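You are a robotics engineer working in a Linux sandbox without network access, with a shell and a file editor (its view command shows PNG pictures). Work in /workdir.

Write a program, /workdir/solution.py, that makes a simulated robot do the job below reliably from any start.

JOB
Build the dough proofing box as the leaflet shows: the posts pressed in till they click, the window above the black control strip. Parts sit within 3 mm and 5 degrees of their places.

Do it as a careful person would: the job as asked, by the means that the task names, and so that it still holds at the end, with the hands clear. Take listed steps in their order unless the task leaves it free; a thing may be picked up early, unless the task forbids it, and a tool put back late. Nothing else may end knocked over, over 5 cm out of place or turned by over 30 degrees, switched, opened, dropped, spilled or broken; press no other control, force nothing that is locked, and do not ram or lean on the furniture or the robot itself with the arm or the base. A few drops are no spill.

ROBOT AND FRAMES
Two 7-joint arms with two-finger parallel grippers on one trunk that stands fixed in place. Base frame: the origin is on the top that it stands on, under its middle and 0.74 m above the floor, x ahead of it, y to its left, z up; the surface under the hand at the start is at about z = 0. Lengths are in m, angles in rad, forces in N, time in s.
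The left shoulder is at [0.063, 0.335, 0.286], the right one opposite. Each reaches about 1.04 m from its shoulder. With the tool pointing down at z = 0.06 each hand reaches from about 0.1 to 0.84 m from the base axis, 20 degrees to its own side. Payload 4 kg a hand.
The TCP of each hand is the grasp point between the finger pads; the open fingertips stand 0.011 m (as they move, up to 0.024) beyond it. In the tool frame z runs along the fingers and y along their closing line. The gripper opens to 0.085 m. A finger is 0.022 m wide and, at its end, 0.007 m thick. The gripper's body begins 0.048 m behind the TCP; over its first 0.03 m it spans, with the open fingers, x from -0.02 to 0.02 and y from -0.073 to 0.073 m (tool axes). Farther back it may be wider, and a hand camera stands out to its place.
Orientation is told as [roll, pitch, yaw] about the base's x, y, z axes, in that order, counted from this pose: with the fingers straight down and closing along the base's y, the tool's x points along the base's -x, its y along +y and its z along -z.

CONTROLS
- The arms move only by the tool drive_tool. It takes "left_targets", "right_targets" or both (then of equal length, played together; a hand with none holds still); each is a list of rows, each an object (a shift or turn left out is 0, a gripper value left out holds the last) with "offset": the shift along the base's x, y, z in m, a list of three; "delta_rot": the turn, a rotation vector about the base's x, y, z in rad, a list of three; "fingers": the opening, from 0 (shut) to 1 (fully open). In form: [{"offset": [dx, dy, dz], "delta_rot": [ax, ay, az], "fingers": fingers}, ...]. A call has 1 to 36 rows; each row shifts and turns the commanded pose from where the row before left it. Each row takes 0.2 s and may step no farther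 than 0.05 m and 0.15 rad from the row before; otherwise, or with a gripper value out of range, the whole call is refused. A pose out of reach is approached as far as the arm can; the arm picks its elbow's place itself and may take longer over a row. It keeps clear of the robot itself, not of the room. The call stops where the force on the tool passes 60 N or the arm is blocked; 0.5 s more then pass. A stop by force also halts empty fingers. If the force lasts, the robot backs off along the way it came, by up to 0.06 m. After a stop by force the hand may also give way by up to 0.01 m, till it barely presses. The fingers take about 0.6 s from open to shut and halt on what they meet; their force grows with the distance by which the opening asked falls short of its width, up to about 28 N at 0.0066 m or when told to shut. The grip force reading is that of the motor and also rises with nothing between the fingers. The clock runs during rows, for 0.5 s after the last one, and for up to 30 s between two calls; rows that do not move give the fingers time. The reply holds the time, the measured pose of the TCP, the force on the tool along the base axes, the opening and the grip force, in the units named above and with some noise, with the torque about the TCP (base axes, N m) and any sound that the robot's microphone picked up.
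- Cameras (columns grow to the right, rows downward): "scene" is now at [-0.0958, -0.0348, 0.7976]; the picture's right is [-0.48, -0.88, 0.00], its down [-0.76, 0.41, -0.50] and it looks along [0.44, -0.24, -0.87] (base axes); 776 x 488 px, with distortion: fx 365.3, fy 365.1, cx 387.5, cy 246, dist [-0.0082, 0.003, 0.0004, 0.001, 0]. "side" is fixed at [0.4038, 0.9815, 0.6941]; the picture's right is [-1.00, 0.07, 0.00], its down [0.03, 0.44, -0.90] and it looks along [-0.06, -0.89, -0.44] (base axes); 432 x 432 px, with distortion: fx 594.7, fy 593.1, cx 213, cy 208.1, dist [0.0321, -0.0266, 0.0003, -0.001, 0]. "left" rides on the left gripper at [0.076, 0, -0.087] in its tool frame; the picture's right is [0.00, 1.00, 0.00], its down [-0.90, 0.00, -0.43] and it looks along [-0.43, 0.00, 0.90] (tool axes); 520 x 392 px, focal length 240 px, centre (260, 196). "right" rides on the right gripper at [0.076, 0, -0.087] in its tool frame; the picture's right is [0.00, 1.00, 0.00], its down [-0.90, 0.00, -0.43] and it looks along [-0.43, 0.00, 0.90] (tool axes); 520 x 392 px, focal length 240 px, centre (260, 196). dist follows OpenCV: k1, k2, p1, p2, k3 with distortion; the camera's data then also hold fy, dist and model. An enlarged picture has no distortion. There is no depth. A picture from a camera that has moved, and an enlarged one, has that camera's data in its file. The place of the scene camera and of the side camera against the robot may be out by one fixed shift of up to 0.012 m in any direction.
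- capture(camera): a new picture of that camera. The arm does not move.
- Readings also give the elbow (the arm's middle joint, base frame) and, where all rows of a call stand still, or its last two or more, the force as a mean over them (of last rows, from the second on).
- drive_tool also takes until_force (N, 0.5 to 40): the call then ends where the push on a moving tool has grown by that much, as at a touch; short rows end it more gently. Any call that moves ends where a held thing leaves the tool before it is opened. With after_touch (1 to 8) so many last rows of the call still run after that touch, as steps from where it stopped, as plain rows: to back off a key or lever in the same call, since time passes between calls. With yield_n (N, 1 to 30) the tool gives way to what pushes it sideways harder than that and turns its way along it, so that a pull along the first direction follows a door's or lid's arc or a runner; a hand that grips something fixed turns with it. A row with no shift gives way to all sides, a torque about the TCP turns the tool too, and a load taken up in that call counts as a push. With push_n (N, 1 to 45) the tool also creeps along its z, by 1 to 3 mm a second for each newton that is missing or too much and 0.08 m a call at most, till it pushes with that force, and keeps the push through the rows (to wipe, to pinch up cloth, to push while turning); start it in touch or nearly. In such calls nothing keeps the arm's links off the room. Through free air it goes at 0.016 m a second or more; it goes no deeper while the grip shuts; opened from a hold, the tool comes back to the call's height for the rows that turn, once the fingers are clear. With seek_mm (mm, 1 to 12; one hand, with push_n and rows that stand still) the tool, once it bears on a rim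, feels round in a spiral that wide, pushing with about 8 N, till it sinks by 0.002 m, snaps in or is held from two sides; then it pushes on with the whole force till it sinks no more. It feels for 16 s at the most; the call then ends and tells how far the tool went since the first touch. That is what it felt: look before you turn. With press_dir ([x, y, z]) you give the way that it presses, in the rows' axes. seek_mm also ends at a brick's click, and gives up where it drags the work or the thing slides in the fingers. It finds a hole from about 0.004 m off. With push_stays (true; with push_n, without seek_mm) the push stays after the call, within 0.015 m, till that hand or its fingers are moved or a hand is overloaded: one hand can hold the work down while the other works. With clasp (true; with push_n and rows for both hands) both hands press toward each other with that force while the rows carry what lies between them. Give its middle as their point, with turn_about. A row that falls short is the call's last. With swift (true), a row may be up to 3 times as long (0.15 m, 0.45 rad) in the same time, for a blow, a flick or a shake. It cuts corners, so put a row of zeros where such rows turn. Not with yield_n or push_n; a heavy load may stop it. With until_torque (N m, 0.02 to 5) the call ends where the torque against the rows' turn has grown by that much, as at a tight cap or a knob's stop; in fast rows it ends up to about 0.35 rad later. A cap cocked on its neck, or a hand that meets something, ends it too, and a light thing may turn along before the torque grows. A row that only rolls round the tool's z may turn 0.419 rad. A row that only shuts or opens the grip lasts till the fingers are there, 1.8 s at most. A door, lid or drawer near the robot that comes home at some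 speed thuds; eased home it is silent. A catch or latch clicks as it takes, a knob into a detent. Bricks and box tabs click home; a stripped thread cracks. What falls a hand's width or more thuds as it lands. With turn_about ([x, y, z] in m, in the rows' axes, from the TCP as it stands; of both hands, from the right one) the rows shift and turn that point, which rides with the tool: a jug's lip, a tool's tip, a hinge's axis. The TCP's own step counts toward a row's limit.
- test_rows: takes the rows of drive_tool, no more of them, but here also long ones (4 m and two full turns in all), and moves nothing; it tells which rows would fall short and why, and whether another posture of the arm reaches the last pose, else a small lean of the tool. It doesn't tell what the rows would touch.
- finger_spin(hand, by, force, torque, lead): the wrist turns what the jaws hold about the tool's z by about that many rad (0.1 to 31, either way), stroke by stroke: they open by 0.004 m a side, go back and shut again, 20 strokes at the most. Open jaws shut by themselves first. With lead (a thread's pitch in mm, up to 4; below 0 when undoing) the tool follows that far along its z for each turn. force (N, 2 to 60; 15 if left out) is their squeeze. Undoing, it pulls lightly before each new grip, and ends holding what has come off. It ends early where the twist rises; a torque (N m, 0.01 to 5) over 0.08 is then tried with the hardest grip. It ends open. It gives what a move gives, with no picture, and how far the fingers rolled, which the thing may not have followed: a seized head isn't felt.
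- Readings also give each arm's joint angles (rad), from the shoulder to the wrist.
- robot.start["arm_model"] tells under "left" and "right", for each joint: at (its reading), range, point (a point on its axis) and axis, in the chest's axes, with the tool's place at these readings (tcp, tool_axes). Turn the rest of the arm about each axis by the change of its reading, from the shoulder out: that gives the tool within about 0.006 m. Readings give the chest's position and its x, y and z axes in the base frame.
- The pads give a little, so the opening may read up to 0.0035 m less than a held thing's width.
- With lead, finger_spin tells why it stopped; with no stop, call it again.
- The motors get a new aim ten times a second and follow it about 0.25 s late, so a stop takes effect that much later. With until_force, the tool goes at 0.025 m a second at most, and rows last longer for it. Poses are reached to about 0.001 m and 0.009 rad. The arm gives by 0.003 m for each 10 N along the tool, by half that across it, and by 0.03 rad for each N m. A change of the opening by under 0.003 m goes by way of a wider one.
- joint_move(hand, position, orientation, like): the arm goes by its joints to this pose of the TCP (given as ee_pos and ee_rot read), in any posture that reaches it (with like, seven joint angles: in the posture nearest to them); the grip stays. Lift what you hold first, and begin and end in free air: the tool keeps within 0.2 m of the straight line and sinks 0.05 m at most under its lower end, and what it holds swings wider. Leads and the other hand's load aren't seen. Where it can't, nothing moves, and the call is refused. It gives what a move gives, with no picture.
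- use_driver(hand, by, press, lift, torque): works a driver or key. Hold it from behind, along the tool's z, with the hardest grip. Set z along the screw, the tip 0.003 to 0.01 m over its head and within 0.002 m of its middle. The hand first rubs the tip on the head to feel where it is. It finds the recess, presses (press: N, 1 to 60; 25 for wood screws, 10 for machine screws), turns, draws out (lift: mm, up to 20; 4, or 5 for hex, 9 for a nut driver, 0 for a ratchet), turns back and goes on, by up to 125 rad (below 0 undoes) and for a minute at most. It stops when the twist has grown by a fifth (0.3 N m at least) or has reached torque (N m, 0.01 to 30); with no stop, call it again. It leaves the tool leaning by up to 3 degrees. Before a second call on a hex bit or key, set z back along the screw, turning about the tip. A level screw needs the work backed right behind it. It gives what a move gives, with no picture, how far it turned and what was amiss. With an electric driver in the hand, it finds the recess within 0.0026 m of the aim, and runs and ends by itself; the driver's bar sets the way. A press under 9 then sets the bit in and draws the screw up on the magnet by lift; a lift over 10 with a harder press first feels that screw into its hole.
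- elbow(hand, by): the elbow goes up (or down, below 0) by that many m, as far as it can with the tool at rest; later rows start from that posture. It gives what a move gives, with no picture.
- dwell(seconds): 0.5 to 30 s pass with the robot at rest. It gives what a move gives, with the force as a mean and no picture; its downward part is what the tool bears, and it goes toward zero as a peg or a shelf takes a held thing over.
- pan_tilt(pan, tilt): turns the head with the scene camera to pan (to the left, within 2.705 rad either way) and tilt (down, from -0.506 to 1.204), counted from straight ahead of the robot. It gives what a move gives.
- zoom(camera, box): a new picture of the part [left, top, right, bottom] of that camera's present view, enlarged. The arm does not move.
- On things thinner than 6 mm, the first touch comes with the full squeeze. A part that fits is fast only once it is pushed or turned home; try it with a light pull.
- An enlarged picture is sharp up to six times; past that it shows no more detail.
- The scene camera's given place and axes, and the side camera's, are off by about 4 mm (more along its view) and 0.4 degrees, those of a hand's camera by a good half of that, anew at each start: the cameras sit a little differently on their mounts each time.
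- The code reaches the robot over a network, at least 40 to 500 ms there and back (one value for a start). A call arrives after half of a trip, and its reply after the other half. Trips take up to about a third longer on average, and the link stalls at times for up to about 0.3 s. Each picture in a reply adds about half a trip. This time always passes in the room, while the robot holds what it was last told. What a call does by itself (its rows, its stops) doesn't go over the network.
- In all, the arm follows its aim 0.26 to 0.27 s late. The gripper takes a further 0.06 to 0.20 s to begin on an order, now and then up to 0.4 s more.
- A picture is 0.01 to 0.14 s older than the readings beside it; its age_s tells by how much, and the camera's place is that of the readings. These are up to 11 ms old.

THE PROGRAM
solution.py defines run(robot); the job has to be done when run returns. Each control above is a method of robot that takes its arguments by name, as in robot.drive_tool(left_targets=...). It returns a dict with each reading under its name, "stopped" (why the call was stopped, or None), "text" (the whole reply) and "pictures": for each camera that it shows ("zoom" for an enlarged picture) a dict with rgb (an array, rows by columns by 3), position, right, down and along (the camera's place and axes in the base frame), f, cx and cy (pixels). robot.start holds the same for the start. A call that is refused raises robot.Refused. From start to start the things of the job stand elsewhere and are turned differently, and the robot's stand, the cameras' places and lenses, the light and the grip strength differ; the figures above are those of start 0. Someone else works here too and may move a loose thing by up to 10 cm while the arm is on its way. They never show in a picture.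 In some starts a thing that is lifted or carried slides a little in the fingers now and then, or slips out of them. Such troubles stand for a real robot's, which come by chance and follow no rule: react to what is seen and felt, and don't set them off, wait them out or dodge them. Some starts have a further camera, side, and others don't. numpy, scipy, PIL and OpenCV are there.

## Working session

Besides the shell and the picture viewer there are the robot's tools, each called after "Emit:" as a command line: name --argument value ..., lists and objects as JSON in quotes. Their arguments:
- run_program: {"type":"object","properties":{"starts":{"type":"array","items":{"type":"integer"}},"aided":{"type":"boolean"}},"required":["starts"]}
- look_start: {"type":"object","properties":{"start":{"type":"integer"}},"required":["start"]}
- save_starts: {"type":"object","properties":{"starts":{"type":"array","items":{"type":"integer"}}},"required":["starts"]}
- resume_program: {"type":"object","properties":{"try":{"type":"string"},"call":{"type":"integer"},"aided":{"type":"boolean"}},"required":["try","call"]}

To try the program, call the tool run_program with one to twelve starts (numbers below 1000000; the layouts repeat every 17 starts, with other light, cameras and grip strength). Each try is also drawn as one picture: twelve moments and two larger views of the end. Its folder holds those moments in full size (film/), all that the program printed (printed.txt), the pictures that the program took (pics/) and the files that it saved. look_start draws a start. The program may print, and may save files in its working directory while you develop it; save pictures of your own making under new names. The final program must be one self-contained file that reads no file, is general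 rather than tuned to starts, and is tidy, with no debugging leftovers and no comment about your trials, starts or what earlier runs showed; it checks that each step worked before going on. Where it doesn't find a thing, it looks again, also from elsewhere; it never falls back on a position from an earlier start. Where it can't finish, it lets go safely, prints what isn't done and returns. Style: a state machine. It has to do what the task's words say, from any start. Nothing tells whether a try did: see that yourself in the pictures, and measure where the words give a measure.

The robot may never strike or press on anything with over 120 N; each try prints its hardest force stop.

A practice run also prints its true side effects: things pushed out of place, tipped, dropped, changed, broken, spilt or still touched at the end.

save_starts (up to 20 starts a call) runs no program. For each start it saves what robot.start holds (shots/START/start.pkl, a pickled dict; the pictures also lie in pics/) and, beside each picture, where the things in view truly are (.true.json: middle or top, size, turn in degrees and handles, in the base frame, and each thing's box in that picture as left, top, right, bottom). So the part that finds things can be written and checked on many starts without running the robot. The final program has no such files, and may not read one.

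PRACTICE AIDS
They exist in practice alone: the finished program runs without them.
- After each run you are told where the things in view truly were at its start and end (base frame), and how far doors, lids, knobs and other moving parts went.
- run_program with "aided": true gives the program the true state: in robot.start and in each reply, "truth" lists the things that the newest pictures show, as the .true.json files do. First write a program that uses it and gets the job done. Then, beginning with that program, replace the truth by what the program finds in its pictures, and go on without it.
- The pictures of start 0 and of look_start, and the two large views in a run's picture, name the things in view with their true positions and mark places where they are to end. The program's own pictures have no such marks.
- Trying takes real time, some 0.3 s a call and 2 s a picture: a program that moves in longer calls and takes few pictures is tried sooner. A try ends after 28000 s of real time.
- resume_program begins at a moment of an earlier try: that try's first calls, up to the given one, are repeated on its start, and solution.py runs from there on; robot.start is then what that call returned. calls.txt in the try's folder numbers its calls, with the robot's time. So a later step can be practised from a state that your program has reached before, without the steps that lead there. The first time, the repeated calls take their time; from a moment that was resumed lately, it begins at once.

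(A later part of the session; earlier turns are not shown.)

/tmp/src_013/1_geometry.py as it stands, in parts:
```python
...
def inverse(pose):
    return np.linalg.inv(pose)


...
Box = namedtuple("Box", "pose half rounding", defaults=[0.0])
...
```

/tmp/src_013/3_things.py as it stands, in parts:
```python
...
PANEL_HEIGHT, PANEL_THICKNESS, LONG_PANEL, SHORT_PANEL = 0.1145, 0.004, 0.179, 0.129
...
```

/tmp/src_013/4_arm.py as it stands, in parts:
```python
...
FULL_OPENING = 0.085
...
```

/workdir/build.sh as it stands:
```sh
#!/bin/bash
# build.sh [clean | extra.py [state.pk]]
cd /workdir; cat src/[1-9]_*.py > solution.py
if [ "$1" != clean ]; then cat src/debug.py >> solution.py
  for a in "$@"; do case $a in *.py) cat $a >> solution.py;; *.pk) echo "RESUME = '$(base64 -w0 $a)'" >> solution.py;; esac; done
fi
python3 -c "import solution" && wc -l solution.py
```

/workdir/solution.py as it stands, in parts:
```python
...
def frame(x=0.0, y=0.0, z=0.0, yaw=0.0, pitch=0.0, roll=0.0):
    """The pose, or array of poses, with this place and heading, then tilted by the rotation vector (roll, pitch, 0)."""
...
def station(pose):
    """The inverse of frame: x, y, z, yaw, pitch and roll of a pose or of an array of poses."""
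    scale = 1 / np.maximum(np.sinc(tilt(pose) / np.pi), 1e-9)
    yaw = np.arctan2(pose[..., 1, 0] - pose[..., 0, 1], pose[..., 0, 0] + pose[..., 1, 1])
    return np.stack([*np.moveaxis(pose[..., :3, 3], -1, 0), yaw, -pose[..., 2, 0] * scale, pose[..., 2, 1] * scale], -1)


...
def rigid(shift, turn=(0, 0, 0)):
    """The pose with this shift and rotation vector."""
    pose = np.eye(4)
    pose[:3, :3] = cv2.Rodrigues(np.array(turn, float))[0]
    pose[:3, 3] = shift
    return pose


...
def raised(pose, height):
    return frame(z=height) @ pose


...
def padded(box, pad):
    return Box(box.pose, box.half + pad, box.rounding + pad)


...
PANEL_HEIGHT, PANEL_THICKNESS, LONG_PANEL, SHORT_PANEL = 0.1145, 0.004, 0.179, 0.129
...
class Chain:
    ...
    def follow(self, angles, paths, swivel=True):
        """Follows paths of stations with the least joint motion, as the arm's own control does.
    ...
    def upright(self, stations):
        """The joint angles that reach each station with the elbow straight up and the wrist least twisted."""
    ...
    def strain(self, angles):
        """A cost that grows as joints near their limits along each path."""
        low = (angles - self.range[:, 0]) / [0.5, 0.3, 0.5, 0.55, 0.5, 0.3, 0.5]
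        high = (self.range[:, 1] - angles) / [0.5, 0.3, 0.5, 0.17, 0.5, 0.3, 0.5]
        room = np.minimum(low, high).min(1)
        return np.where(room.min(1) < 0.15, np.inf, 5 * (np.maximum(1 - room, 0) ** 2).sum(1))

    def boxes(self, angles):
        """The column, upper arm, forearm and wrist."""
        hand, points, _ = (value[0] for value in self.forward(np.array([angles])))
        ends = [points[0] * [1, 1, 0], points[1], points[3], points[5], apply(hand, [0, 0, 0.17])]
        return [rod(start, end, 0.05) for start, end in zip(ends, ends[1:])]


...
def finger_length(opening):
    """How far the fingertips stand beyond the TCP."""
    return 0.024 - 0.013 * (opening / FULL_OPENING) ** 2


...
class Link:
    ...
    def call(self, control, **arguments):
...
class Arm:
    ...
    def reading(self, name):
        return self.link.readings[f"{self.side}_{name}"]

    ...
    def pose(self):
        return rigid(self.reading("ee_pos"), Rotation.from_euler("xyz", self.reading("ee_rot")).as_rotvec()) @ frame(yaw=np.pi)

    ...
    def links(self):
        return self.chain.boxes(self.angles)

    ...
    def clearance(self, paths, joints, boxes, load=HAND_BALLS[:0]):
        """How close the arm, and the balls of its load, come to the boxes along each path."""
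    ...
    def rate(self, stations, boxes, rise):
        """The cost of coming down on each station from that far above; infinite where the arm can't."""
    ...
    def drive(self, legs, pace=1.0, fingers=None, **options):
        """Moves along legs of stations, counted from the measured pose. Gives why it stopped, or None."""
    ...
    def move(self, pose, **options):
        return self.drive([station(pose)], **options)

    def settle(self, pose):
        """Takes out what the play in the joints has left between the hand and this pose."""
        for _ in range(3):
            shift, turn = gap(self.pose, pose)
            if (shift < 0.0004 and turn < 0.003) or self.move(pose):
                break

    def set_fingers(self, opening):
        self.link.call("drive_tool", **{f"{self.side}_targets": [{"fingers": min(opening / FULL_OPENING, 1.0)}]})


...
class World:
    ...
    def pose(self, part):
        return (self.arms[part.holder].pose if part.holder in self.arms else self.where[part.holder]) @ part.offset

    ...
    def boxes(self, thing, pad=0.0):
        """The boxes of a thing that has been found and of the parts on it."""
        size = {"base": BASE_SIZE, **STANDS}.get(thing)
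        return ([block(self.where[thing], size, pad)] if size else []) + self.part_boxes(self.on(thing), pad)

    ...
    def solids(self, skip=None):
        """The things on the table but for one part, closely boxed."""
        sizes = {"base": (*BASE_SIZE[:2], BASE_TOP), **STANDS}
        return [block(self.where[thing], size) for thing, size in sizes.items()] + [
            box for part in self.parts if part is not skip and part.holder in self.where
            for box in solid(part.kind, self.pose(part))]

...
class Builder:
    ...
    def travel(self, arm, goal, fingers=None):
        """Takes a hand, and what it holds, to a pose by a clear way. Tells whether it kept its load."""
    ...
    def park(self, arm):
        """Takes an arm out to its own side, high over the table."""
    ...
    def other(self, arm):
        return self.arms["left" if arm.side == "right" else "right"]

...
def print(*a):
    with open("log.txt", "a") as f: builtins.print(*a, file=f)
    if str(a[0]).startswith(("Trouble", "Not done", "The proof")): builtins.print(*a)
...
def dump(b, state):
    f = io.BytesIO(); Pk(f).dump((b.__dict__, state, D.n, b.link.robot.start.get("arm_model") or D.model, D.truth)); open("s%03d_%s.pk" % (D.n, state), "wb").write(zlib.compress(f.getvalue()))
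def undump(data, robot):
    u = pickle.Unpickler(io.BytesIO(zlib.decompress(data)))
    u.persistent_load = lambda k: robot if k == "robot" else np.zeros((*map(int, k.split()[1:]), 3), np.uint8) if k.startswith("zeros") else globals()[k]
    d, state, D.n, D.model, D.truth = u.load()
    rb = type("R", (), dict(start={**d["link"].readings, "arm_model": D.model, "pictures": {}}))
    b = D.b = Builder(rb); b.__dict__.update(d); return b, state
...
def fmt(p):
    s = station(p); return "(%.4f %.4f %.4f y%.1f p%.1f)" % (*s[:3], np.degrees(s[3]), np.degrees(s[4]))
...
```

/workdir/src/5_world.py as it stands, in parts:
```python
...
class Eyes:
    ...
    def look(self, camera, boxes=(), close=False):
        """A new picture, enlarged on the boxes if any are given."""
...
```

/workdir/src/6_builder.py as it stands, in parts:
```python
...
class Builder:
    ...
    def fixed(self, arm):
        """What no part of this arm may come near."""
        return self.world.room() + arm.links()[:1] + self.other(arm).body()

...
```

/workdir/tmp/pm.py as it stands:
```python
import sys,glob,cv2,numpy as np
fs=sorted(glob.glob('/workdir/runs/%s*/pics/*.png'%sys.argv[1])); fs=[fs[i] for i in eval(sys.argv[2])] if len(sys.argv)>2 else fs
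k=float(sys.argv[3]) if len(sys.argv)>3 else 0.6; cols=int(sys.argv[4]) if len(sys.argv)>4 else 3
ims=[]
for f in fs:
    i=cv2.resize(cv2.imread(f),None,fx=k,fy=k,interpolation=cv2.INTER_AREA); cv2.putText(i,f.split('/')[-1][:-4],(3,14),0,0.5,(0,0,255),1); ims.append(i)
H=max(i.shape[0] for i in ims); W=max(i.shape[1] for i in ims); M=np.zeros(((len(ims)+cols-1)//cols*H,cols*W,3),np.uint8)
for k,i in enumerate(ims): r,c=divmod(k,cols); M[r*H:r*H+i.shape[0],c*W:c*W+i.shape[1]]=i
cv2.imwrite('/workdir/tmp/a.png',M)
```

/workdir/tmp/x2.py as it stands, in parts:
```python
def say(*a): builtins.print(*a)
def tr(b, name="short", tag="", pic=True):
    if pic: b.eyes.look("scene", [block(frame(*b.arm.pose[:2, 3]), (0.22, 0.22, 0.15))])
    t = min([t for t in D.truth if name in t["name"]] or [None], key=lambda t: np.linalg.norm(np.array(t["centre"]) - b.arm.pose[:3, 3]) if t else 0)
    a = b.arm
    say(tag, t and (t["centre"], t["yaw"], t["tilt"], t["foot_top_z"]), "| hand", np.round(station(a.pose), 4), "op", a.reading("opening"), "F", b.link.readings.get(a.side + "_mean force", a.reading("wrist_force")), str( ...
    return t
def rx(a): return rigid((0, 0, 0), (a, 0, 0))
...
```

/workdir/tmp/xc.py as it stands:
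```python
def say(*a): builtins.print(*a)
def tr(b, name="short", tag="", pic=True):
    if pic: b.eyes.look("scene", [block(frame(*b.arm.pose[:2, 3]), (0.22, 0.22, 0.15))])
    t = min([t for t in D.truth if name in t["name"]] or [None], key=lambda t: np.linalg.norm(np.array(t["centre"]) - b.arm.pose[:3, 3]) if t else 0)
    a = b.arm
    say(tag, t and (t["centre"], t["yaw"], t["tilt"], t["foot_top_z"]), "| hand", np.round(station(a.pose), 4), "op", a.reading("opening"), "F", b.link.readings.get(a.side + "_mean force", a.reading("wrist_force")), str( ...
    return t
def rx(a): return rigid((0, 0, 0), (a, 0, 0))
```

```bash
cd /workdir; cat tmp/xc.py > tmp/x2.py; cat >> tmp/x2.py <<'EOF'
def tip_pose(point, lean, opening, flip, side=1):
    """In the hinge's frame: the hand whose finger on +y*side has its inner tip corner at the point; wrist leaning to +y."""
    return rigid(point, (-lean, 0, 0)) @ frame(0, -side * opening / 2, finger_length(opening), flip)
def sweep(H, W, th, lean, flip, op=0.04):
    return H @ tip_pose(rx(th)[:3, :3] @ [0, W, 0.002], lean, op, flip)
def options(b, P, W):
    out = []
    for turn in (0, np.pi):
        H = P @ frame(yaw=turn) @ frame(y=-W / 2)
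        for lifter in b.arms.values():
            stop = b.other(lifter)
            for fa, fb, beta in itertools.product((0, np.pi), (0, np.pi), (0.5, 0.7)):
                A = H @ tip_pose((0, -0.008, 0.004), -beta, 0, fa)
                ca = stop.rate(station(A)[None], b.world.room() + stop.links()[:1], 0.1)[0]
                path = np.array([station(raised(sweep(H, W, 0, 0.22, fb), 0.1))] + [station(sweep(H, W, t, l, fb)) for t, l in ((0, .22), (.3, .22), (.6, .22), (.9, .3), (1.15, .35), (1.3, 0.1), (1.45, -.15), (1.6, -.4), (1.7, -.6))])
                path[:, 3] = np.unwrap(path[:, 3])
                ang, joints, miss = lifter.chain.follow(lifter.chain.upright(path[:1]), path[None])
                room = lifter.clearance(path[None], joints, b.world.room() + lifter.links()[:1])[0]
                qa = stop.chain.follow(stop.chain.upright(station(raised(A, 0.1))[None]), station(A)[None, None])[0][0, -1]
                body = [padded(x, 0.0) for x in stop.chain.boxes(qa)]
                mutual = lifter.clearance(path[None, :6], joints[:, :6], body)[0]
                out.append((ca + lifter.chain.strain(ang)[0] + 100 * (miss[0] > 0.003) + 100 * max(0.03 - room, 0) + 100 * max(0.04 - mutual, 0), turn, lifter.side, fa, fb, beta, round(ca, 1), round(room, 3), round(mutual, 3)))
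    return sorted(out)
def main(robot, b):
    P, W = frame(0.499, -0.441, 0, np.radians(91)), PANEL_HEIGHT
    o = options(b, P, W)
    for x in o[:4]: say(np.round(x[0], 2), x[1:])
    if robot is None: return
    _, turn, side, fa, fb, beta = o[0][:6]
    B = b.arms[side]; A = b.other(B); b.plan = b.plan._replace(arm=B)
    H = P @ frame(yaw=turn) @ frame(y=-W / 2)
    b.park(B)
    pa = H @ tip_pose((0, -0.012, 0.004), -beta, 0, fa)
    b.travel(A, raised(pa, 0.03), 0)
    A.move(raised(pa, 0.006)); A.move(raised(pa, -0.006), until_force=2, pace=0.05); say("A touch", (A.pose - pa)[:3, 3], A.reading("opening"))
    A.settle(raised(A.pose, 0.0005))
    pb = sweep(H, W + 0.008, 0, 0.22, fb)
    b.travel(B, raised(pb, 0.08), 0.04)
    B.move(raised(pb, 0.006)); B.move(raised(pb, -0.006), until_force=2, pace=0.05); say("B touch", (B.pose - pb)[:3, 3], B.reading("opening"))
    B.settle(raised(B.pose, 0.0012))
    start = B.pose
    B.move(frame(*(-0.035 * H[:3, 1])) @ B.pose, until_force=3, pace=0.05); tr(b, tag="pushed")
    shift = B.pose[:3, 3] - sweep(H, W, 0, 0.22, fb)[:3, 3]; say("shift", shift @ H[:3, :3])
    H = frame(*shift) @ H
    last = (0, 0.22)
    for th, lean in ((.08, .22), (.25, .22), (.45, .22), (.65, .22), (.85, .28), (1.02, .33), (1.18, .33), None, (1.32, 0.1), (1.45, -.15), (1.57, -.4), (1.68, -.6)) if 0 else [(.08, .22), (.25, .22), (.45, .22), (.65, .22), (.85, .28), (1.02, .33), (1.18, .33), (1.32, 0.1), (1.45, -.15), (1.57, -.4), (1.68, -.6)]:
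        if th == 1.32:
            A.move(frame(*(-0.01 * H[:3, 1])) @ raised(A.pose, 0.003), pace=0.2); A.move(frame(*(-0.08 * H[:3, 1])) @ raised(A.pose, 0.08)); b.park(A); tr(b, tag="A gone")
        fix = B.pose[:3, 3] - sweep(H, W, *last, fb)[:3, 3]
        leg = [station(frame(*fix) @ sweep(H, W, *(np.array(last) + (np.array([th, lean]) - last) * s), fb)) for s in (0.25, 0.5, 0.75, 1)]
        mid = (th + last[0]) / 2
        B.drive([leg], pace=0.15, push_n=5, press_dir=(-H[:3, :3] @ [0, np.cos(mid), np.sin(mid)]).tolist(), push_stays=True)
        last = (th, lean); tr(b, tag="%.0f fix %s" % (np.degrees(th), np.round(fix @ H[:3, :3] * 1e3, 1)), pic=th in (.25, .65, 1.18, 1.57, 1.68))
    dump(b, "experiment")
    B.move(raised(B.pose, 0.003), pace=0.05); b.link.call("dwell", seconds=1); tr(b, tag="flip")
    grip = H @ rx(1.78) @ frame(y=0.106) @ rx(-np.pi / 2) @ frame(yaw=fb)
    B.move(grip, pace=0.2); tr(b, tag="around")
    B.set_fingers(0); B.move(raised(B.pose, 0.04), pace=0.3); tr(b, tag="lift")
EOF
./build.sh tmp/x2.py runs/016_start52/s236_experiment.pk; cd tmp; python3 -c "
import sys; sys.path.insert(0,'/workdir')
import solution as s, base64
b,st=s.undump(base64.b64decode(s.RESUME),None); s.main(None,b)
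print({k:s.fmt(v) for k,v in b.world.where.items()})"
```

```text
1763 solution.py
inf (0, 'left', 0, 0, 0.5, np.float64(inf), np.float64(-0.054), np.float64(-0.02))
inf (0, 'left', 0, 0, 0.7, np.float64(inf), np.float64(-0.054), np.float64(-0.046))
inf (0, 'left', 0, 3.141592653589793, 0.5, np.float64(inf), np.float64(-0.085), np.float64(-0.02))
inf (0, 'left', 0, 3.141592653589793, 0.7, np.float64(inf), np.float64(-0.085), np.float64(-0.046))
{'table': '(0.7400 -0.6550 0.0000 y0.0 p0.0)', 'base': '(0.3141 -0.0462 0.0000 y126.8 p-0.0)', 'post stand': '(0.4497 0.2404 0.0000 y-74.8 p-0.0)', 'panel stand': '(0.2665 0.2462 0.0000 y-90.1 p-0.0)', 'lid': '(0.2650 -0.3225 0.0000 y-173.1 p0.0)'}
```

```bash
cd /workdir; ls runs/021_start52/ runs/021_start52/pics runs/016_start52/pics | tail -40; python3 tmp/pm.py 021 "[-4,-3,-2,-1]" 0.7 2
```

```text
film.png
log.txt
pics
printed.txt
s261_experiment.pk
solution.py
v246_sidepanel1__right.pkl
v248_sidepanel1__scene.pkl
v249_sidepanel1__right.pkl
v251_sidepanel1__scene.pkl
v252_sidepanel1__right.pkl
v254_sidepanel1__scene.pkl
v256_sidepanel1__scene.pkl
v258_sidepanel1__scene.pkl
v260_sidepanel1__scene.pkl
v261_sidepanel1__right.pkl

runs/021_start52/pics:
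280_right.json
280_right.png
290_zoom.json
290_zoom.png
292_zoom.json
292_zoom.png
293_zoom.json
293_zoom.png
295_zoom.json
295_zoom.png
296_zoom.json
296_zoom.png
299_zoom.json
299_zoom.png
301_zoom.json
301_zoom.png
303_zoom.json
303_zoom.png
305_zoom.json
305_zoom.png
306_zoom.json
306_zoom.png
```

View /workdir/tmp/a.png

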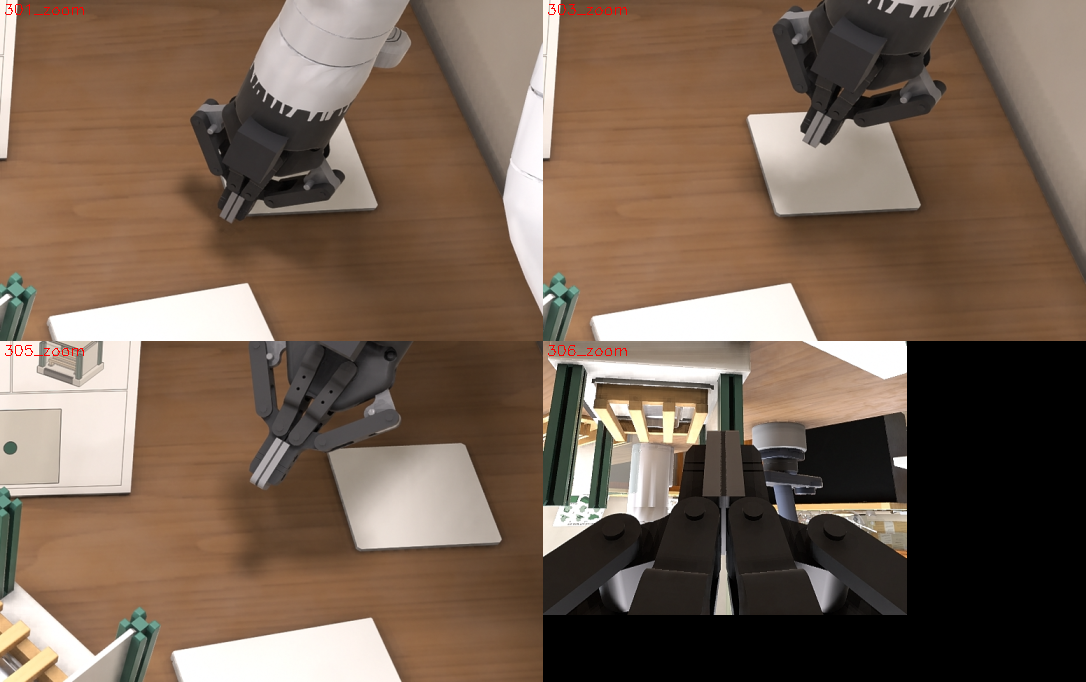

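```bash
cd /workdir; cat tmp/xc.py > tmp/x2.py; cat >> tmp/x2.py <<'EOF'
def tip_pose(point, lean, opening, flip, side=1):
    return rigid(point, (-lean, 0, 0)) @ frame(0, -side * opening / 2, finger_length(opening), flip)
def main(robot, b):
    B = b.arm; W = SHORT_PANEL; op = 0.07; PUSH = 36
    H = frame(0.499, -0.441, 0, np.radians(181)) @ frame(y=-W / 2)
    def st(tag, pic=False):
        tr(b, tag=tag, pic=pic); say("     T", B.reading("torque"), "g", B.reading("grasp_force"), "in H", np.round(station(inverse(H) @ B.pose) * [1e3, 1e3, 1e3, 57.3, 57.3, 57.3], 1))
    tips = lambda: b.eyes.look("right", [Box(B.pose @ frame(z=-0.01), np.array([0.02, 0.05, 0.015]))], True)
    fb = min((0, np.pi), key=lambda f: B.rate(station(H @ tip_pose((0, W, 0), 0, op, f))[None], b.fixed(B), 0.1)[0])
    pb = H @ tip_pose((0, W + 0.003, 0.0022), 0.024, op, fb)
    b.travel(B, raised(pb, 0.03), op)
    B.move(raised(pb, 0.006)); B.settle(raised(pb, 0.004))
    B.move(raised(pb, -0.004), until_force=3, pace=0.05); st("touch %.4f" % pb[2, 3])
    rows = lambda n, **k: {"right_targets": [dict(k)] + [{}] * (n - 1)}
    b.link.call("drive_tool", **rows(6), push_n=PUSH, press_dir=[0, 0, -1], push_stays=True); st("pressed"); tips()
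    b.link.call("drive_tool", **rows(8, fingers=(op - 0.007) / FULL_OPENING), push_n=PUSH, press_dir=[0, 0, -1], push_stays=True); st("shut", True); tips()
    for th in (0.15, 0.15, 0.2, 0.2, 0.2):
        leg = [station(H @ rx(th * s) @ inverse(H) @ B.pose) for s in (0.25, 0.5, 0.75, 1)]
        B.drive([leg], pace=0.15, push_n=PUSH, press_dir=[0, 0, -1], push_stays=True); st("up", True); tips()
    dump(b, "experiment")
EOF
./build.sh tmp/x2.py runs/016_start52/s236_experiment.pk
```

```text
1725 solution.py
```

Emit:
resume_program --try "016_start52" --call 236 --aided true

```text
start 52: the program ran to its end; ended at 496 s after 26 calls; force stops 0; side effects: proof side1 is still touched; picture: runs/022_start52/film.png
truly, at the start (base frame, m): proofer base middle [0.314, -0.047, 0.02], turned 127.0 degrees; water pan middle [0.313, -0.541, 0.008], turned -102.0 degrees; slatted rack middle [0.553, -0.348, 0.015], turned -136.0 degrees; proofer lid middle [0.27, -0.321, 0.019], turned 7.0 degrees; clear window panel middle [0.205, 0.246, 0.065], turned -90.0 degrees; short side panel middle [0.247, 0.246, 0.065], turned -90.0 degrees; short side panel middle [0.289, 0.246, 0.065], turned -90.0 degrees; long back panel middle [0.331, 0.245, 0.065], turned -90.0 degrees; corner post middle [0.428, 0.32, 0.076], turned -75.0 degrees; corner post middle [0.442, 0.267, 0.076], turned -75.0 degrees; corner post middle [0.456, 0.213, 0.076], turned -75.0 degrees; corner post middle [0.471, 0.16, 0.076], turned -75.0 degrees; post stand middle [0.449, 0.24, 0.013], turned -75.0 degrees; leaflet middle [0.644, -0.007, 0.133], turned -92.0 degrees; crank knob middle [0.469, 0.45, 0.021], turned 90.0 degrees; panel stand middle [0.268, 0.246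, 0.015], turned -90.0 degrees
truly, at the end (base frame, m): proofer base middle [0.314, -0.047, 0.02], turned 127.0 degrees; water pan middle [0.314, -0.047, 0.042], turned -53.0 degrees; slatted rack middle [0.314, -0.046, 0.049], turned -53.0 degrees; proofer lid middle [0.27, -0.321, 0.019], turned 7.0 degrees; clear window panel middle [0.204, 0.246, 0.065], turned -90.0 degrees; short side panel middle [0.246, 0.246, 0.065], turned -90.0 degrees; short side panel middle [0.508, -0.442, 0.002], turned 91.0 degrees; long back panel middle [0.258, -0.09, 0.091], turned -53.0 degrees; corner post middle [0.201, -0.013, 0.082], turned -53.0 degrees; corner post middle [0.315, -0.165, 0.082], turned -53.0 degrees; corner post middle [0.313, 0.071, 0.082], turned -53.0 degrees; corner post middle [0.427, -0.081, 0.082], turned -143.0 degrees; cone burr middle [0.269, 0.63, 0.012], turned -90.0 degrees; grind spacer middle [0.269, 0.705, 0.005], turned -90.0 degrees; ring burr middle [0.279, 0.54, 0.01], turned -90.0 degrees; bearing bush middle [0.359, 0.685, 0.016], turned -90.0 degrees
touch 0.0182 ([0.499, -0.441, 0.002], 91.0, 90, [0.0, 0.004]) | hand [ 0.4999 -0.4749  0.0194  0.0176  0.      0.018 ] op 0.0704 F [-0.1, -0.3, 0.3] hand): the force on the tool changed
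     T [0.01, 0.0, 0.0] g 0.1 in H [  -0.3   98.4   19.4 -180.     0.     1. ]
pressed ([0.499, -0.441, 0.002], 91.0, 90, [0.0, 0.004]) | hand [ 0.5015 -0.4728  0.0167  0.0217 -0.007   0.024 ] op 0.0728 F [-5.82, 3.59, 26.67] 
     T [0.28, 0.34, -0.1] g 17.7 in H [  -1.9   96.3   16.7 -179.8   -0.4    1.4]
shut ([0.501, -0.443, 0.002], 91.0, 90, [0.0, 0.004]) | hand [ 0.5014 -0.4751  0.0192  0.0218 -0.009   0.045 ] op 0.0664 F [-7.18, -0.35, 36.51] 
     T [1.23, 0.31, 0.25] g 18.6 in H [  -1.8   98.6   19.2 -179.8   -0.5    2.6]
up ([0.505, -0.453, 0.002], 91.0, 90, [0.0, 0.004]) | hand [ 0.5059 -0.4733  0.0166  0.0113 -0.0161 -0.166 ] op 0.0654 F [-0.5, -0.6, 33.5] 
     T [-0.99, 0.33, 0.02] g 12.7 in H [ -6.3  96.9  16.6 179.7  -0.9  -9.5]
up ([0.505, -0.453, 0.002], 91.0, 90, [0.0, 0.004]) | hand [ 0.5061 -0.4712  0.0118  0.0099 -0.0173 -0.318 ] op 0.0672 F [0.3, -2.9, 34.0] 
     T [-1.04, 0.24, 0.05] g 14.9 in H [ -6.6  94.8  11.8 179.6  -1.  -18.2]
up ([0.505, -0.451, 0.002], 91.0, 90, [0.0, 0.004]) | hand [ 0.5057 -0.468   0.0133  0.0076 -0.0164 -0.373 ] op 0.0652 F [-1.9, 1.7, 3.3]  hand): the held thing left the tool
     T [0.03, 0.02, 0.01] g 0.4 in H [ -6.2  91.6  13.3 179.4  -0.9 -21.4]
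up ([0.506, -0.451, 0.002], 91.0, 90, [0.0, 0.004]) | hand [ 0.5071 -0.4669  0.0206  0.0104 -0.0199 -0.5289] op 0.0644 F [-5.0, -4.1, 36.1] 
     T [1.74, 0.36, 0.09] g 0.1 in H [ -7.6  90.5  20.6 179.6  -1.1 -30.3]
up ([0.508, -0.442, 0.002], 91.0, 90, [0.0, 0.004]) | hand [ 0.5089 -0.457   0.0309  0.0095 -0.023  -0.7349] op 0.0645 F [-2.6, 2.7, 35.9] 
     T [1.63, 0.28, -0.01] g 0.0 in H [ -9.6  80.7  30.9 179.6  -1.3 -42.1]
```

```bash
cd /workdir; ls runs/022_start52/pics/*.png | tr '\n' ' '; python3 tmp/pm.py 022 "[1,3,5,2,4,7]" 0.62 3
```

```text
runs/022_start52/pics/280_right.png runs/022_start52/pics/288_zoom.png runs/022_start52/pics/290_zoom.png runs/022_start52/pics/291_zoom.png runs/022_start52/pics/293_zoom.png runs/022_start52/pics/294_zoom.png runs/022_start52/pics/297_zoom.png runs/022_start52/pics/298_zoom.png runs/022_start52/pics/300_zoom.png runs/022_start52/pics/301_zoom.png runs/022_start52/pics/303_zoom.png runs/022_start52/pics/304_zoom.png runs/022_start52/pics/306_zoom.png runs/022_start52/pics/307_zoom.png 
```

View /workdir/tmp/a.png

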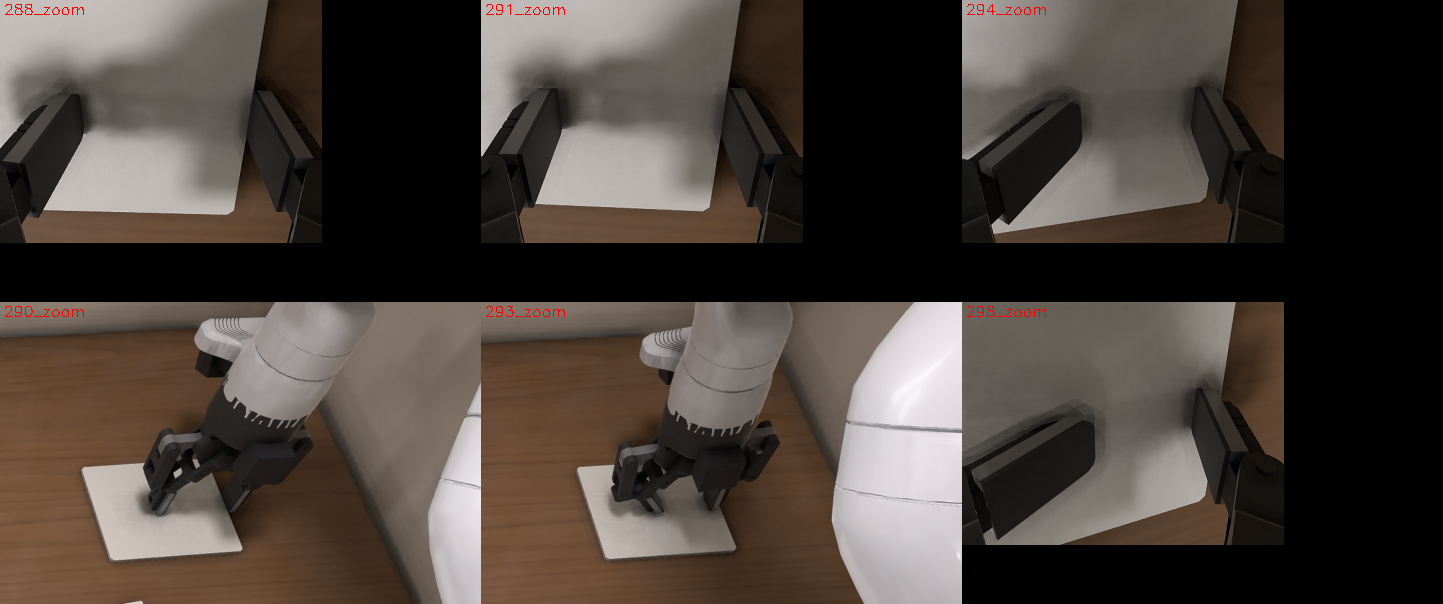

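```bash
cd /workdir; sed -i 's/op = 0.07; PUSH = 36/op = 0.082; PUSH = 18/; s/(0, W + 0.003, 0.0022), 0.024/(0, W + 0.002, 0.0012), 0.034/; s/(op - 0.007)/(op - 0.008)/; s/for th in (0.15, 0.15, 0.2, 0.2, 0.2)/for th in (0.06, 0.1, 0.15, 0.2, 0.25, 0.25)/' tmp/x2.py; ./build.sh tmp/x2.py runs/016_start52/s236_experiment.pk
```

```text
1725 solution.py
```

Emit:
resume_program --try "016_start52" --call 236 --aided true

```text
start 52: the program ran to its end; ended at 498 s after 29 calls; force stops 0; side effects: proof side1 is still touched; picture: runs/023_start52/film.png
truly, at the start (base frame, m): proofer base middle [0.314, -0.047, 0.02], turned 127.0 degrees; water pan middle [0.313, -0.541, 0.008], turned -102.0 degrees; slatted rack middle [0.553, -0.348, 0.015], turned -136.0 degrees; proofer lid middle [0.27, -0.321, 0.019], turned 7.0 degrees; clear window panel middle [0.205, 0.246, 0.065], turned -90.0 degrees; short side panel middle [0.247, 0.246, 0.065], turned -90.0 degrees; short side panel middle [0.289, 0.246, 0.065], turned -90.0 degrees; long back panel middle [0.331, 0.245, 0.065], turned -90.0 degrees; corner post middle [0.428, 0.32, 0.076], turned -75.0 degrees; corner post middle [0.442, 0.267, 0.076], turned -75.0 degrees; corner post middle [0.456, 0.213, 0.076], turned -75.0 degrees; corner post middle [0.471, 0.16, 0.076], turned -75.0 degrees; post stand middle [0.449, 0.24, 0.013], turned -75.0 degrees; leaflet middle [0.644, -0.007, 0.133], turned -92.0 degrees; crank knob middle [0.469, 0.45, 0.021], turned 90.0 degrees; panel stand middle [0.268, 0.246, 0.015], turned -90.0 degrees
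truly, at the end (base frame, m): proofer base middle [0.314, -0.047, 0.02], turned 127.0 degrees; water pan middle [0.314, -0.047, 0.042], turned -53.0 degrees; slatted rack middle [0.314, -0.046, 0.049], turned -53.0 degrees; proofer lid middle [0.27, -0.321, 0.019], turned 7.0 degrees; clear window panel middle [0.204, 0.246, 0.065], turned -90.0 degrees; short side panel middle [0.246, 0.246, 0.065], turned -90.0 degrees; short side panel middle [0.508, -0.444, 0.002], turned 91.0 degrees; long back panel middle [0.258, -0.09, 0.091], turned -53.0 degrees; corner post middle [0.201, -0.013, 0.082], turned -53.0 degrees; corner post middle [0.315, -0.165, 0.082], turned -53.0 degrees; corner post middle [0.313, 0.071, 0.082], turned -53.0 degrees; corner post middle [0.427, -0.081, 0.082], turned -143.0 degrees; cone burr middle [0.269, 0.63, 0.012], turned -90.0 degrees; grind spacer middle [0.269, 0.705, 0.005], turned -90.0 degrees; ring burr middle [0.279, 0.54, 0.01], turned -90.0 degrees; bearing bush middle [0.359, 0.685, 0.016], turned -90.0 degrees
touch 0.0145 ([0.499, -0.441, 0.002], 91.0, 90, [0.0, 0.004]) | hand [ 0.4998 -0.4668  0.014   0.0177 -0.005   0.04  ] op 0.0824 F [-0.4, -0.3, 1.3] hand): the force on the tool changed
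     T [0.05, 0.01, 0.03] g 0.5 in H [  -0.3   90.3   14.  -180.    -0.3    2.3]
pressed ([0.499, -0.441, 0.002], 91.0, 90, [0.0, 0.004]) | hand [ 0.4997 -0.4671  0.0128  0.0197 -0.005   0.044 ] op 0.0849 F [-2.88, 0.75, 15.24] 
     T [0.24, 0.21, 0.04] g 8.7 in H [  -0.2   90.6   12.8 -179.9   -0.3    2.5]
shut ([0.502, -0.44, 0.002], 91.0, 90, [0.0, 0.004]) | hand [ 0.5017 -0.4701  0.0177  0.0136 -0.002   0.049 ] op 0.0717 F [-1.46, -2.31, 22.47] hand): the held thing left the tool;
     T [0.1, -0.01, 0.04] g 1.1 in H [ -2.2  93.6  17.7 179.8  -0.1   2.8]
up ([0.503, -0.441, 0.002], 91.0, 90, [0.0, 0.004]) | hand [ 0.5036 -0.4676  0.0169  0.0196 -0.009   0.011 ] op 0.076 F [-4.2, 0.9, 17.3] 
     T [0.9, 0.14, 0.18] g 11.8 in H [  -4.1   91.2   16.9 -179.9   -0.5    0.6]
up ([0.505, -0.451, 0.002], 91.0, 90, [0.0, 0.004]) | hand [ 0.5053 -0.4676  0.0168  0.0133 -0.007  -0.085 ] op 0.076 F [-0.2, -1.5, 2.0] hand): the held thing left the tool;
     T [0.09, 0.05, 0.04] g 0.7 in H [ -5.8  91.2  16.8 179.8  -0.4  -4.9]
up ([0.506, -0.451, 0.002], 91.0, 90, [0.0, 0.004]) | hand [ 0.5066 -0.4648  0.0105  0.0076 -0.0081 -0.246 ] op 0.0767 F [-1.5, -0.4, 15.7] 
     T [-0.33, 0.07, -0.05] g 8.4 in H [ -7.2  88.4  10.5 179.4  -0.5 -14.1]
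up ([0.506, -0.45, 0.002], 91.0, 90, [0.0, 0.004]) | hand [ 0.5059 -0.4632  0.01    0.0082 -0.0143 -0.342 ] op 0.0756 F [-1.8, 1.5, 4.4]  hand): the held thing left the tool
     T [0.1, 0.03, 0.01] g 1.5 in H [ -6.5  86.8  10.  179.5  -0.8 -19.6]
up ([0.508, -0.444, 0.002], 91.0, 90, [0.0, 0.004]) | hand [ 0.508  -0.4578  0.0221  0.008  -0.0169 -0.56  ] op 0.0769 F [-2.2, 1.7, 19.0] 
     T [1.05, 0.2, 0.06] g 2.0 in H [ -8.7  81.5  22.1 179.5  -1.  -32.1]
up ([0.508, -0.444, 0.002], 91.0, 90, [0.0, 0.004]) | hand [ 0.5075 -0.4526  0.0365  0.0036 -0.0258 -0.8168] op 0.0745 F [0.4, -2.8, 18.8] 
     T [0.81, 0.09, -0.1] g 0.0 in H [ -8.3  76.2  36.5 179.2  -1.5 -46.8]
```

```bash
cd /workdir; cat tmp/xc.py > tmp/x2.py; cat >> tmp/x2.py <<'EOF'
def tip_pose(point, lean, opening, flip):
    """Hinge frame: the leading finger's outer tip corner at the point; wrist leaning to +y."""
    return rigid(point, (-lean, 0, 0)) @ frame(0, opening / 2 + 0.006, finger_length(opening), flip)
def main(robot, b):
    B = b.arm; W = SHORT_PANEL; op = 0.03; PUSH = 5
    H = frame(0.499, -0.441, 0, np.radians(1)) @ frame(y=-W / 2)
    def st(tag, pic=False):
        tr(b, tag=tag, pic=pic)
    def sweep(th, lean, W=W): return H @ tip_pose(rx(th)[:3, :3] @ [0, W, 0.0005], lean, op, fb)
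    fb = min((0, np.pi), key=lambda f: B.rate(station(H @ tip_pose((0, W, 0), 0, op, f))[None], b.fixed(B), 0.1)[0])
    pb = sweep(0, -0.03, W + 0.008)
    b.travel(B, raised(pb, 0.03), op)
    B.move(raised(pb, 0.006)); B.settle(raised(pb, 0.004))
    B.move(raised(pb, -0.004), until_force=2, pace=0.05); st("touch %.4f" % pb[2, 3])
    z = B.pose[2, 3] + 0.0008
    B.settle(raised(B.pose, 0.0008))
    B.move(raised(frame(*(-0.2 * H[:3, 1])) @ pb, z - pb[2, 3]), until_force=4, pace=0.1); st("pushed", True)
    B.move(raised(B.pose, -0.003), until_force=2, pace=0.05); st("down")
    H = frame(*(B.pose - sweep(0, -0.03))[:3, 3]) @ H
    last = (0, -0.03)
    for th, lean in [(.08, -.03), (.25, 0), (.45, 0), (.65, .1), (.85, .25), (1.0, .4), (1.15, .6), (1.28, .8)]:
        fix = B.pose[:3, 3] - sweep(*last)[:3, 3]
        leg = [station(frame(*fix) @ sweep(*(np.array(last) + (np.array([th, lean]) - last) * s))) for s in (0.25, 0.5, 0.75, 1)]
        mid = (th + last[0]) / 2
        B.drive([leg], pace=0.2, push_n=PUSH, press_dir=(-H[:3, :3] @ [0, np.cos(mid), np.sin(mid)]).tolist(), push_stays=True)
        last = (th, lean); tr(b, tag="%.0f fix %s" % (np.degrees(th), np.round(fix @ H[:3, :3] * 1e3, 1)), pic=th in (.25, .65, 1.0, 1.28))
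    B.move(frame(*(H[:3, :3] @ [0, 0.004 * np.cos(th), 0.004 * np.sin(th)])) @ B.pose, pace=0.05); b.link.call("dwell", seconds=1); tr(b, tag="drop")
    grip = H @ rx(1.12) @ frame(y=W - 0.008) @ rx(-np.pi / 2) @ frame(yaw=fb)
    B.move(grip, pace=0.2); tr(b, tag="around")
    B.set_fingers(0); B.move(raised(B.pose, 0.04), pace=0.3); tr(b, tag="lift")
EOF
./build.sh tmp/x2.py runs/016_start52/s236_experiment.pk
```

```text
1735 solution.py
```

Emit:
resume_program --try "016_start52" --call 236 --aided true

```text
start 52: the program ran to its end; ended at 519 s after 33 calls; force stops 0; side effects: proof side1 on the floor; picture: runs/024_start52/film.png
truly, at the start (base frame, m): proofer base middle [0.314, -0.047, 0.02], turned 127.0 degrees; water pan middle [0.313, -0.541, 0.008], turned -102.0 degrees; slatted rack middle [0.553, -0.348, 0.015], turned -136.0 degrees; proofer lid middle [0.27, -0.321, 0.019], turned 7.0 degrees; clear window panel middle [0.205, 0.246, 0.065], turned -90.0 degrees; short side panel middle [0.247, 0.246, 0.065], turned -90.0 degrees; short side panel middle [0.289, 0.246, 0.065], turned -90.0 degrees; long back panel middle [0.331, 0.245, 0.065], turned -90.0 degrees; corner post middle [0.428, 0.32, 0.076], turned -75.0 degrees; corner post middle [0.442, 0.267, 0.076], turned -75.0 degrees; corner post middle [0.456, 0.213, 0.076], turned -75.0 degrees; corner post middle [0.471, 0.16, 0.076], turned -75.0 degrees; post stand middle [0.449, 0.24, 0.013], turned -75.0 degrees; leaflet middle [0.644, -0.007, 0.133], turned -92.0 degrees; crank knob middle [0.469, 0.45, 0.021], turned 90.0 degrees; panel stand middle [0.268, 0.246, 0.015], turned -90.0 degrees
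truly, at the end (base frame, m): proofer base middle [0.314, -0.047, 0.02], turned 127.0 degrees; water pan middle [0.314, -0.047, 0.042], turned -53.0 degrees; slatted rack middle [0.314, -0.046, 0.049], turned -53.0 degrees; proofer lid middle [0.27, -0.321, 0.019], turned 7.0 degrees; clear window panel middle [0.204, 0.246, 0.065], turned -90.0 degrees; short side panel middle [0.246, 0.246, 0.065], turned -90.0 degrees; short side panel middle [0.443, 0.078, -0.738], turned 112.0 degrees; long back panel middle [0.258, -0.09, 0.091], turned -53.0 degrees; corner post middle [0.201, -0.013, 0.082], turned -53.0 degrees; corner post middle [0.315, -0.165, 0.082], turned -53.0 degrees; corner post middle [0.313, 0.071, 0.082], turned -53.0 degrees; corner post middle [0.427, -0.081, 0.082], turned -143.0 degrees; cone burr middle [0.269, 0.63, 0.012], turned -90.0 degrees; grind spacer middle [0.269, 0.705, 0.005], turned -90.0 degrees; ring burr middle [0.279, 0.54, 0.01], turned -90.0 degrees; bearing bush middle [0.359, 0.685, 0.016], turned -90.0 degrees
touch 0.0235 ([0.499, -0.441, 0.002], 91.0, 90, [0.0, 0.004]) | hand [ 0.497  -0.3482  0.0239  0.0136  0.      0.026 ] op 0.03 F [-0.3, 0.0, 0.9] hand): the force on the tool changed
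pushed ([0.499, -0.595, 0.002], 90.0, 90, [0.0, 0.004]) | hand [ 0.501  -0.5148  0.0249  0.0156 -0.001   0.032 ] op 0.0306 F [-1.9, 2.2, 1.0] hand): the force on the tool changed
down ([0.499, -0.595, 0.002], 90.0, 90, [0.0, 0.004]) | hand [ 0.5015 -0.5147  0.0232  0.0156 -0.001   0.032 ] op 0.0306 F [-0.5, 2.0, 0.2] hand): the force on the tool changed
5 fix [0. 0. 0.] ([0.499, -0.595, 0.002], 90.0, 90, [0.0, 0.004]) | hand [ 0.5011 -0.5181  0.0328  0.0156 -0.001   0.033 ] op 0.0307 F [0.8, 3.5, 0.5] 
14 fix [-0.5 -2.9 -0.7] ([0.499, -0.597, 0.018], 90.0, 90, [-0.003, 0.038]) | hand [ 0.5014 -0.5252  0.0538  0.0156  0.003  -0.    ] op 0.0312 F [1.0, 3.0, -0.1] 
26 fix [-0.3 -7.  -0.7] ([0.499, -0.597, 0.018], 90.0, 90, [-0.003, 0.038]) | hand [ 0.5017 -0.5391  0.0776  0.0156  0.003  -0.    ] op 0.0316 F [0.5, 3.0, 1.6] 
37 fix [ -0.2 -12.   -1. ] ([0.5, -0.61, 0.038], 90.0, 90, [-0.007, 0.082]) | hand [ 0.5016 -0.5543  0.0951  0.0185 -0.002  -0.103 ] op 0.032 F [0.4, 2.4, 2.0] 
49 fix [ -0.6 -15.8  -3.2] ([0.5, -0.61, 0.038], 90.0, 90, [-0.007, 0.082]) | hand [ 0.5018 -0.5735  0.1069  0.0201 -0.004  -0.25  ] op 0.0326 F [-0.4, 2.0, 2.9] 
57 fix [ -0.7 -20.1  -6.5] ([0.5, -0.627, 0.046], 90.0, 90, [-0.012, 0.103]) | hand [ 0.502  -0.5899  0.1125  0.0186  0.0051 -0.402 ] op 0.0328 F [-1.6, 0.8, 3.4] 
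66 fix [ -0.8 -23.2  -8.5] ([0.5, -0.627, 0.046], 90.0, 90, [-0.012, 0.103]) | hand [ 0.5022 -0.6058  0.1106  0.0226 -0.     -0.596 ] op 0.0306 F [-0.1, 0.4, 0.1] 
73 fix [ -0.9 -24.  -13.7] ([0.246, 0.246, 0.065], -90.0, 0, [0.008, 0.122]) | hand [ 0.5028 -0.6285  0.0881  0.0124  0.0022 -0.805 ] op 0.03 F [0.3, 2.5, 0.2] 
drop ([0.246, 0.246, 0.065], -90.0, 0, [0.008, 0.122]) | hand [ 0.5017 -0.6285  0.0893  0.0126 -0.     -0.803 ] op 0.03 F [-0.03, 1.24, -0.3] 
around ([0.246, 0.246, 0.065], -90.0, 0, [0.008, 0.122]) | hand [ 0.5037 -0.6124  0.1091  0.019  -0.0072 -0.454 ] op 0.03 F [-1.1, 0.2, 0.1] 
lift ([0.246, 0.246, 0.065], -90.0, 0, [0.008, 0.122]) | hand [ 0.5043 -0.6117  0.1491  0.0187 -0.0083 -0.454 ] op 0.0001 F [0.2, 0.1, 0.2]
```

```bash
cd /workdir; cat tmp/xc.py > tmp/x2.py; cat >> tmp/x2.py <<'EOF'
def tip_pose(point, lean, opening, flip):
    """Hinge frame: the leading finger's outer tip corner at the point; wrist leaning to +y."""
    return rigid(point, (-lean, 0, 0)) @ frame(0, opening / 2 + 0.006, finger_length(opening), flip)
def main(robot, b):
    B = b.arm; A = b.other(B); W = SHORT_PANEL; op = 0.03; PUSH = 5
    H = frame(0.499, -0.441, 0, np.radians(181)) @ frame(y=-W / 2)
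    def st(tag, pic=False):
        tr(b, tag=tag, pic=pic)
    def sweep(th, lean, W=W): return H @ tip_pose(rx(th)[:3, :3] @ [0, W, 0.0005], lean, op, fb)
    fb = min((0, np.pi), key=lambda f: B.rate(station(H @ tip_pose((0, W, 0), 0, op, f))[None], b.fixed(B), 0.1)[0])
    opts = [H @ frame(0, -0.014, 0, az) @ tip_pose((0, 0, 0), -beta, 0, f) for az in (-0.6, 0, 0.6) for beta in (0.5, 0.65, 0.8) for f in (0, np.pi)]
    c = A.rate(station(np.array(opts)), b.world.room() + A.links()[:1] + b.world.solids(b.part), 0.1); say(c)
    if robot is None: return
    b.park(B)
    pa = opts[np.argmin(c)]
    b.travel(A, raised(pa, 0.04), 0)
    A.move(raised(pa, 0.018)); A.move(raised(pa, -0.006), until_force=3, pace=0.05); say("A touch", (A.pose - pa)[:3, 3], A.reading("opening"))
    A.move(raised(A.pose, -0.001))
    pb = sweep(0, -0.03, W + 0.008)
    b.travel(B, raised(pb, 0.03), op)
    B.move(raised(pb, 0.006)); B.settle(raised(pb, 0.004))
    B.move(raised(pb, -0.004), until_force=2, pace=0.05); st("touch %.4f" % pb[2, 3])
    z = B.pose[2, 3] + 0.0008
    B.settle(raised(B.pose, 0.0008))
    B.move(raised(frame(*(-0.04 * H[:3, 1])) @ pb, z - pb[2, 3]), until_force=4, pace=0.05); st("pushed", True)
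    H = frame(*(B.pose - sweep(0, -0.03))[:3, 3]) @ H
    last = (0, -0.03)
    for th, lean in [(.08, -.03), (.25, 0), (.45, 0), (.65, .1), (.85, .2), (1.0, .3), (1.15, .45), (1.35, .65)]:
        fix = B.pose[:3, 3] - sweep(*last)[:3, 3]
        leg = [station(frame(*fix) @ sweep(*(np.array(last) + (np.array([th, lean]) - last) * s))) for s in (0.25, 0.5, 0.75, 1)]
        mid = (th + last[0]) / 2
        B.drive([leg], pace=0.2, push_n=PUSH, press_dir=(-H[:3, :3] @ [0, np.cos(mid), np.sin(mid)]).tolist(), push_stays=True)
        last = (th, lean); tr(b, tag="%.0f fix %s" % (np.degrees(th), np.round(fix @ H[:3, :3] * 1e3, 1)), pic=th in (.25, .65, 1.0, 1.35))
    dump(b, "experiment")
    B.move(frame(*(H[:3, :3] @ [0, 0.004 * np.cos(th), 0.004 * np.sin(th)])) @ B.pose, pace=0.05); b.link.call("dwell", seconds=1); tr(b, tag="drop")
    grip = H @ rx(1.2) @ frame(y=W - 0.008) @ rx(-np.pi / 2) @ frame(yaw=fb)
    B.move(grip, pace=0.2); tr(b, tag="around")
    B.set_fingers(0); B.move(raised(B.pose, 0.04), pace=0.3); tr(b, tag="lift")
EOF
./build.sh tmp/x2.py runs/016_start52/s236_experiment.pk;  cd tmp; python3 -c "
import sys; sys.path.insert(0,'/workdir')
import solution as s, base64
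b,st=s.undump(base64.b64decode(s.RESUME),None); s.main(None,b)"
```

```text
1743 solution.py
[   inf    inf    inf    inf    inf    inf 0.6012 0.0475 1.6371 0.1379    inf 1.4192 0.2167 0.2789 0.1965 0.3039 0.1016 0.4723]
```

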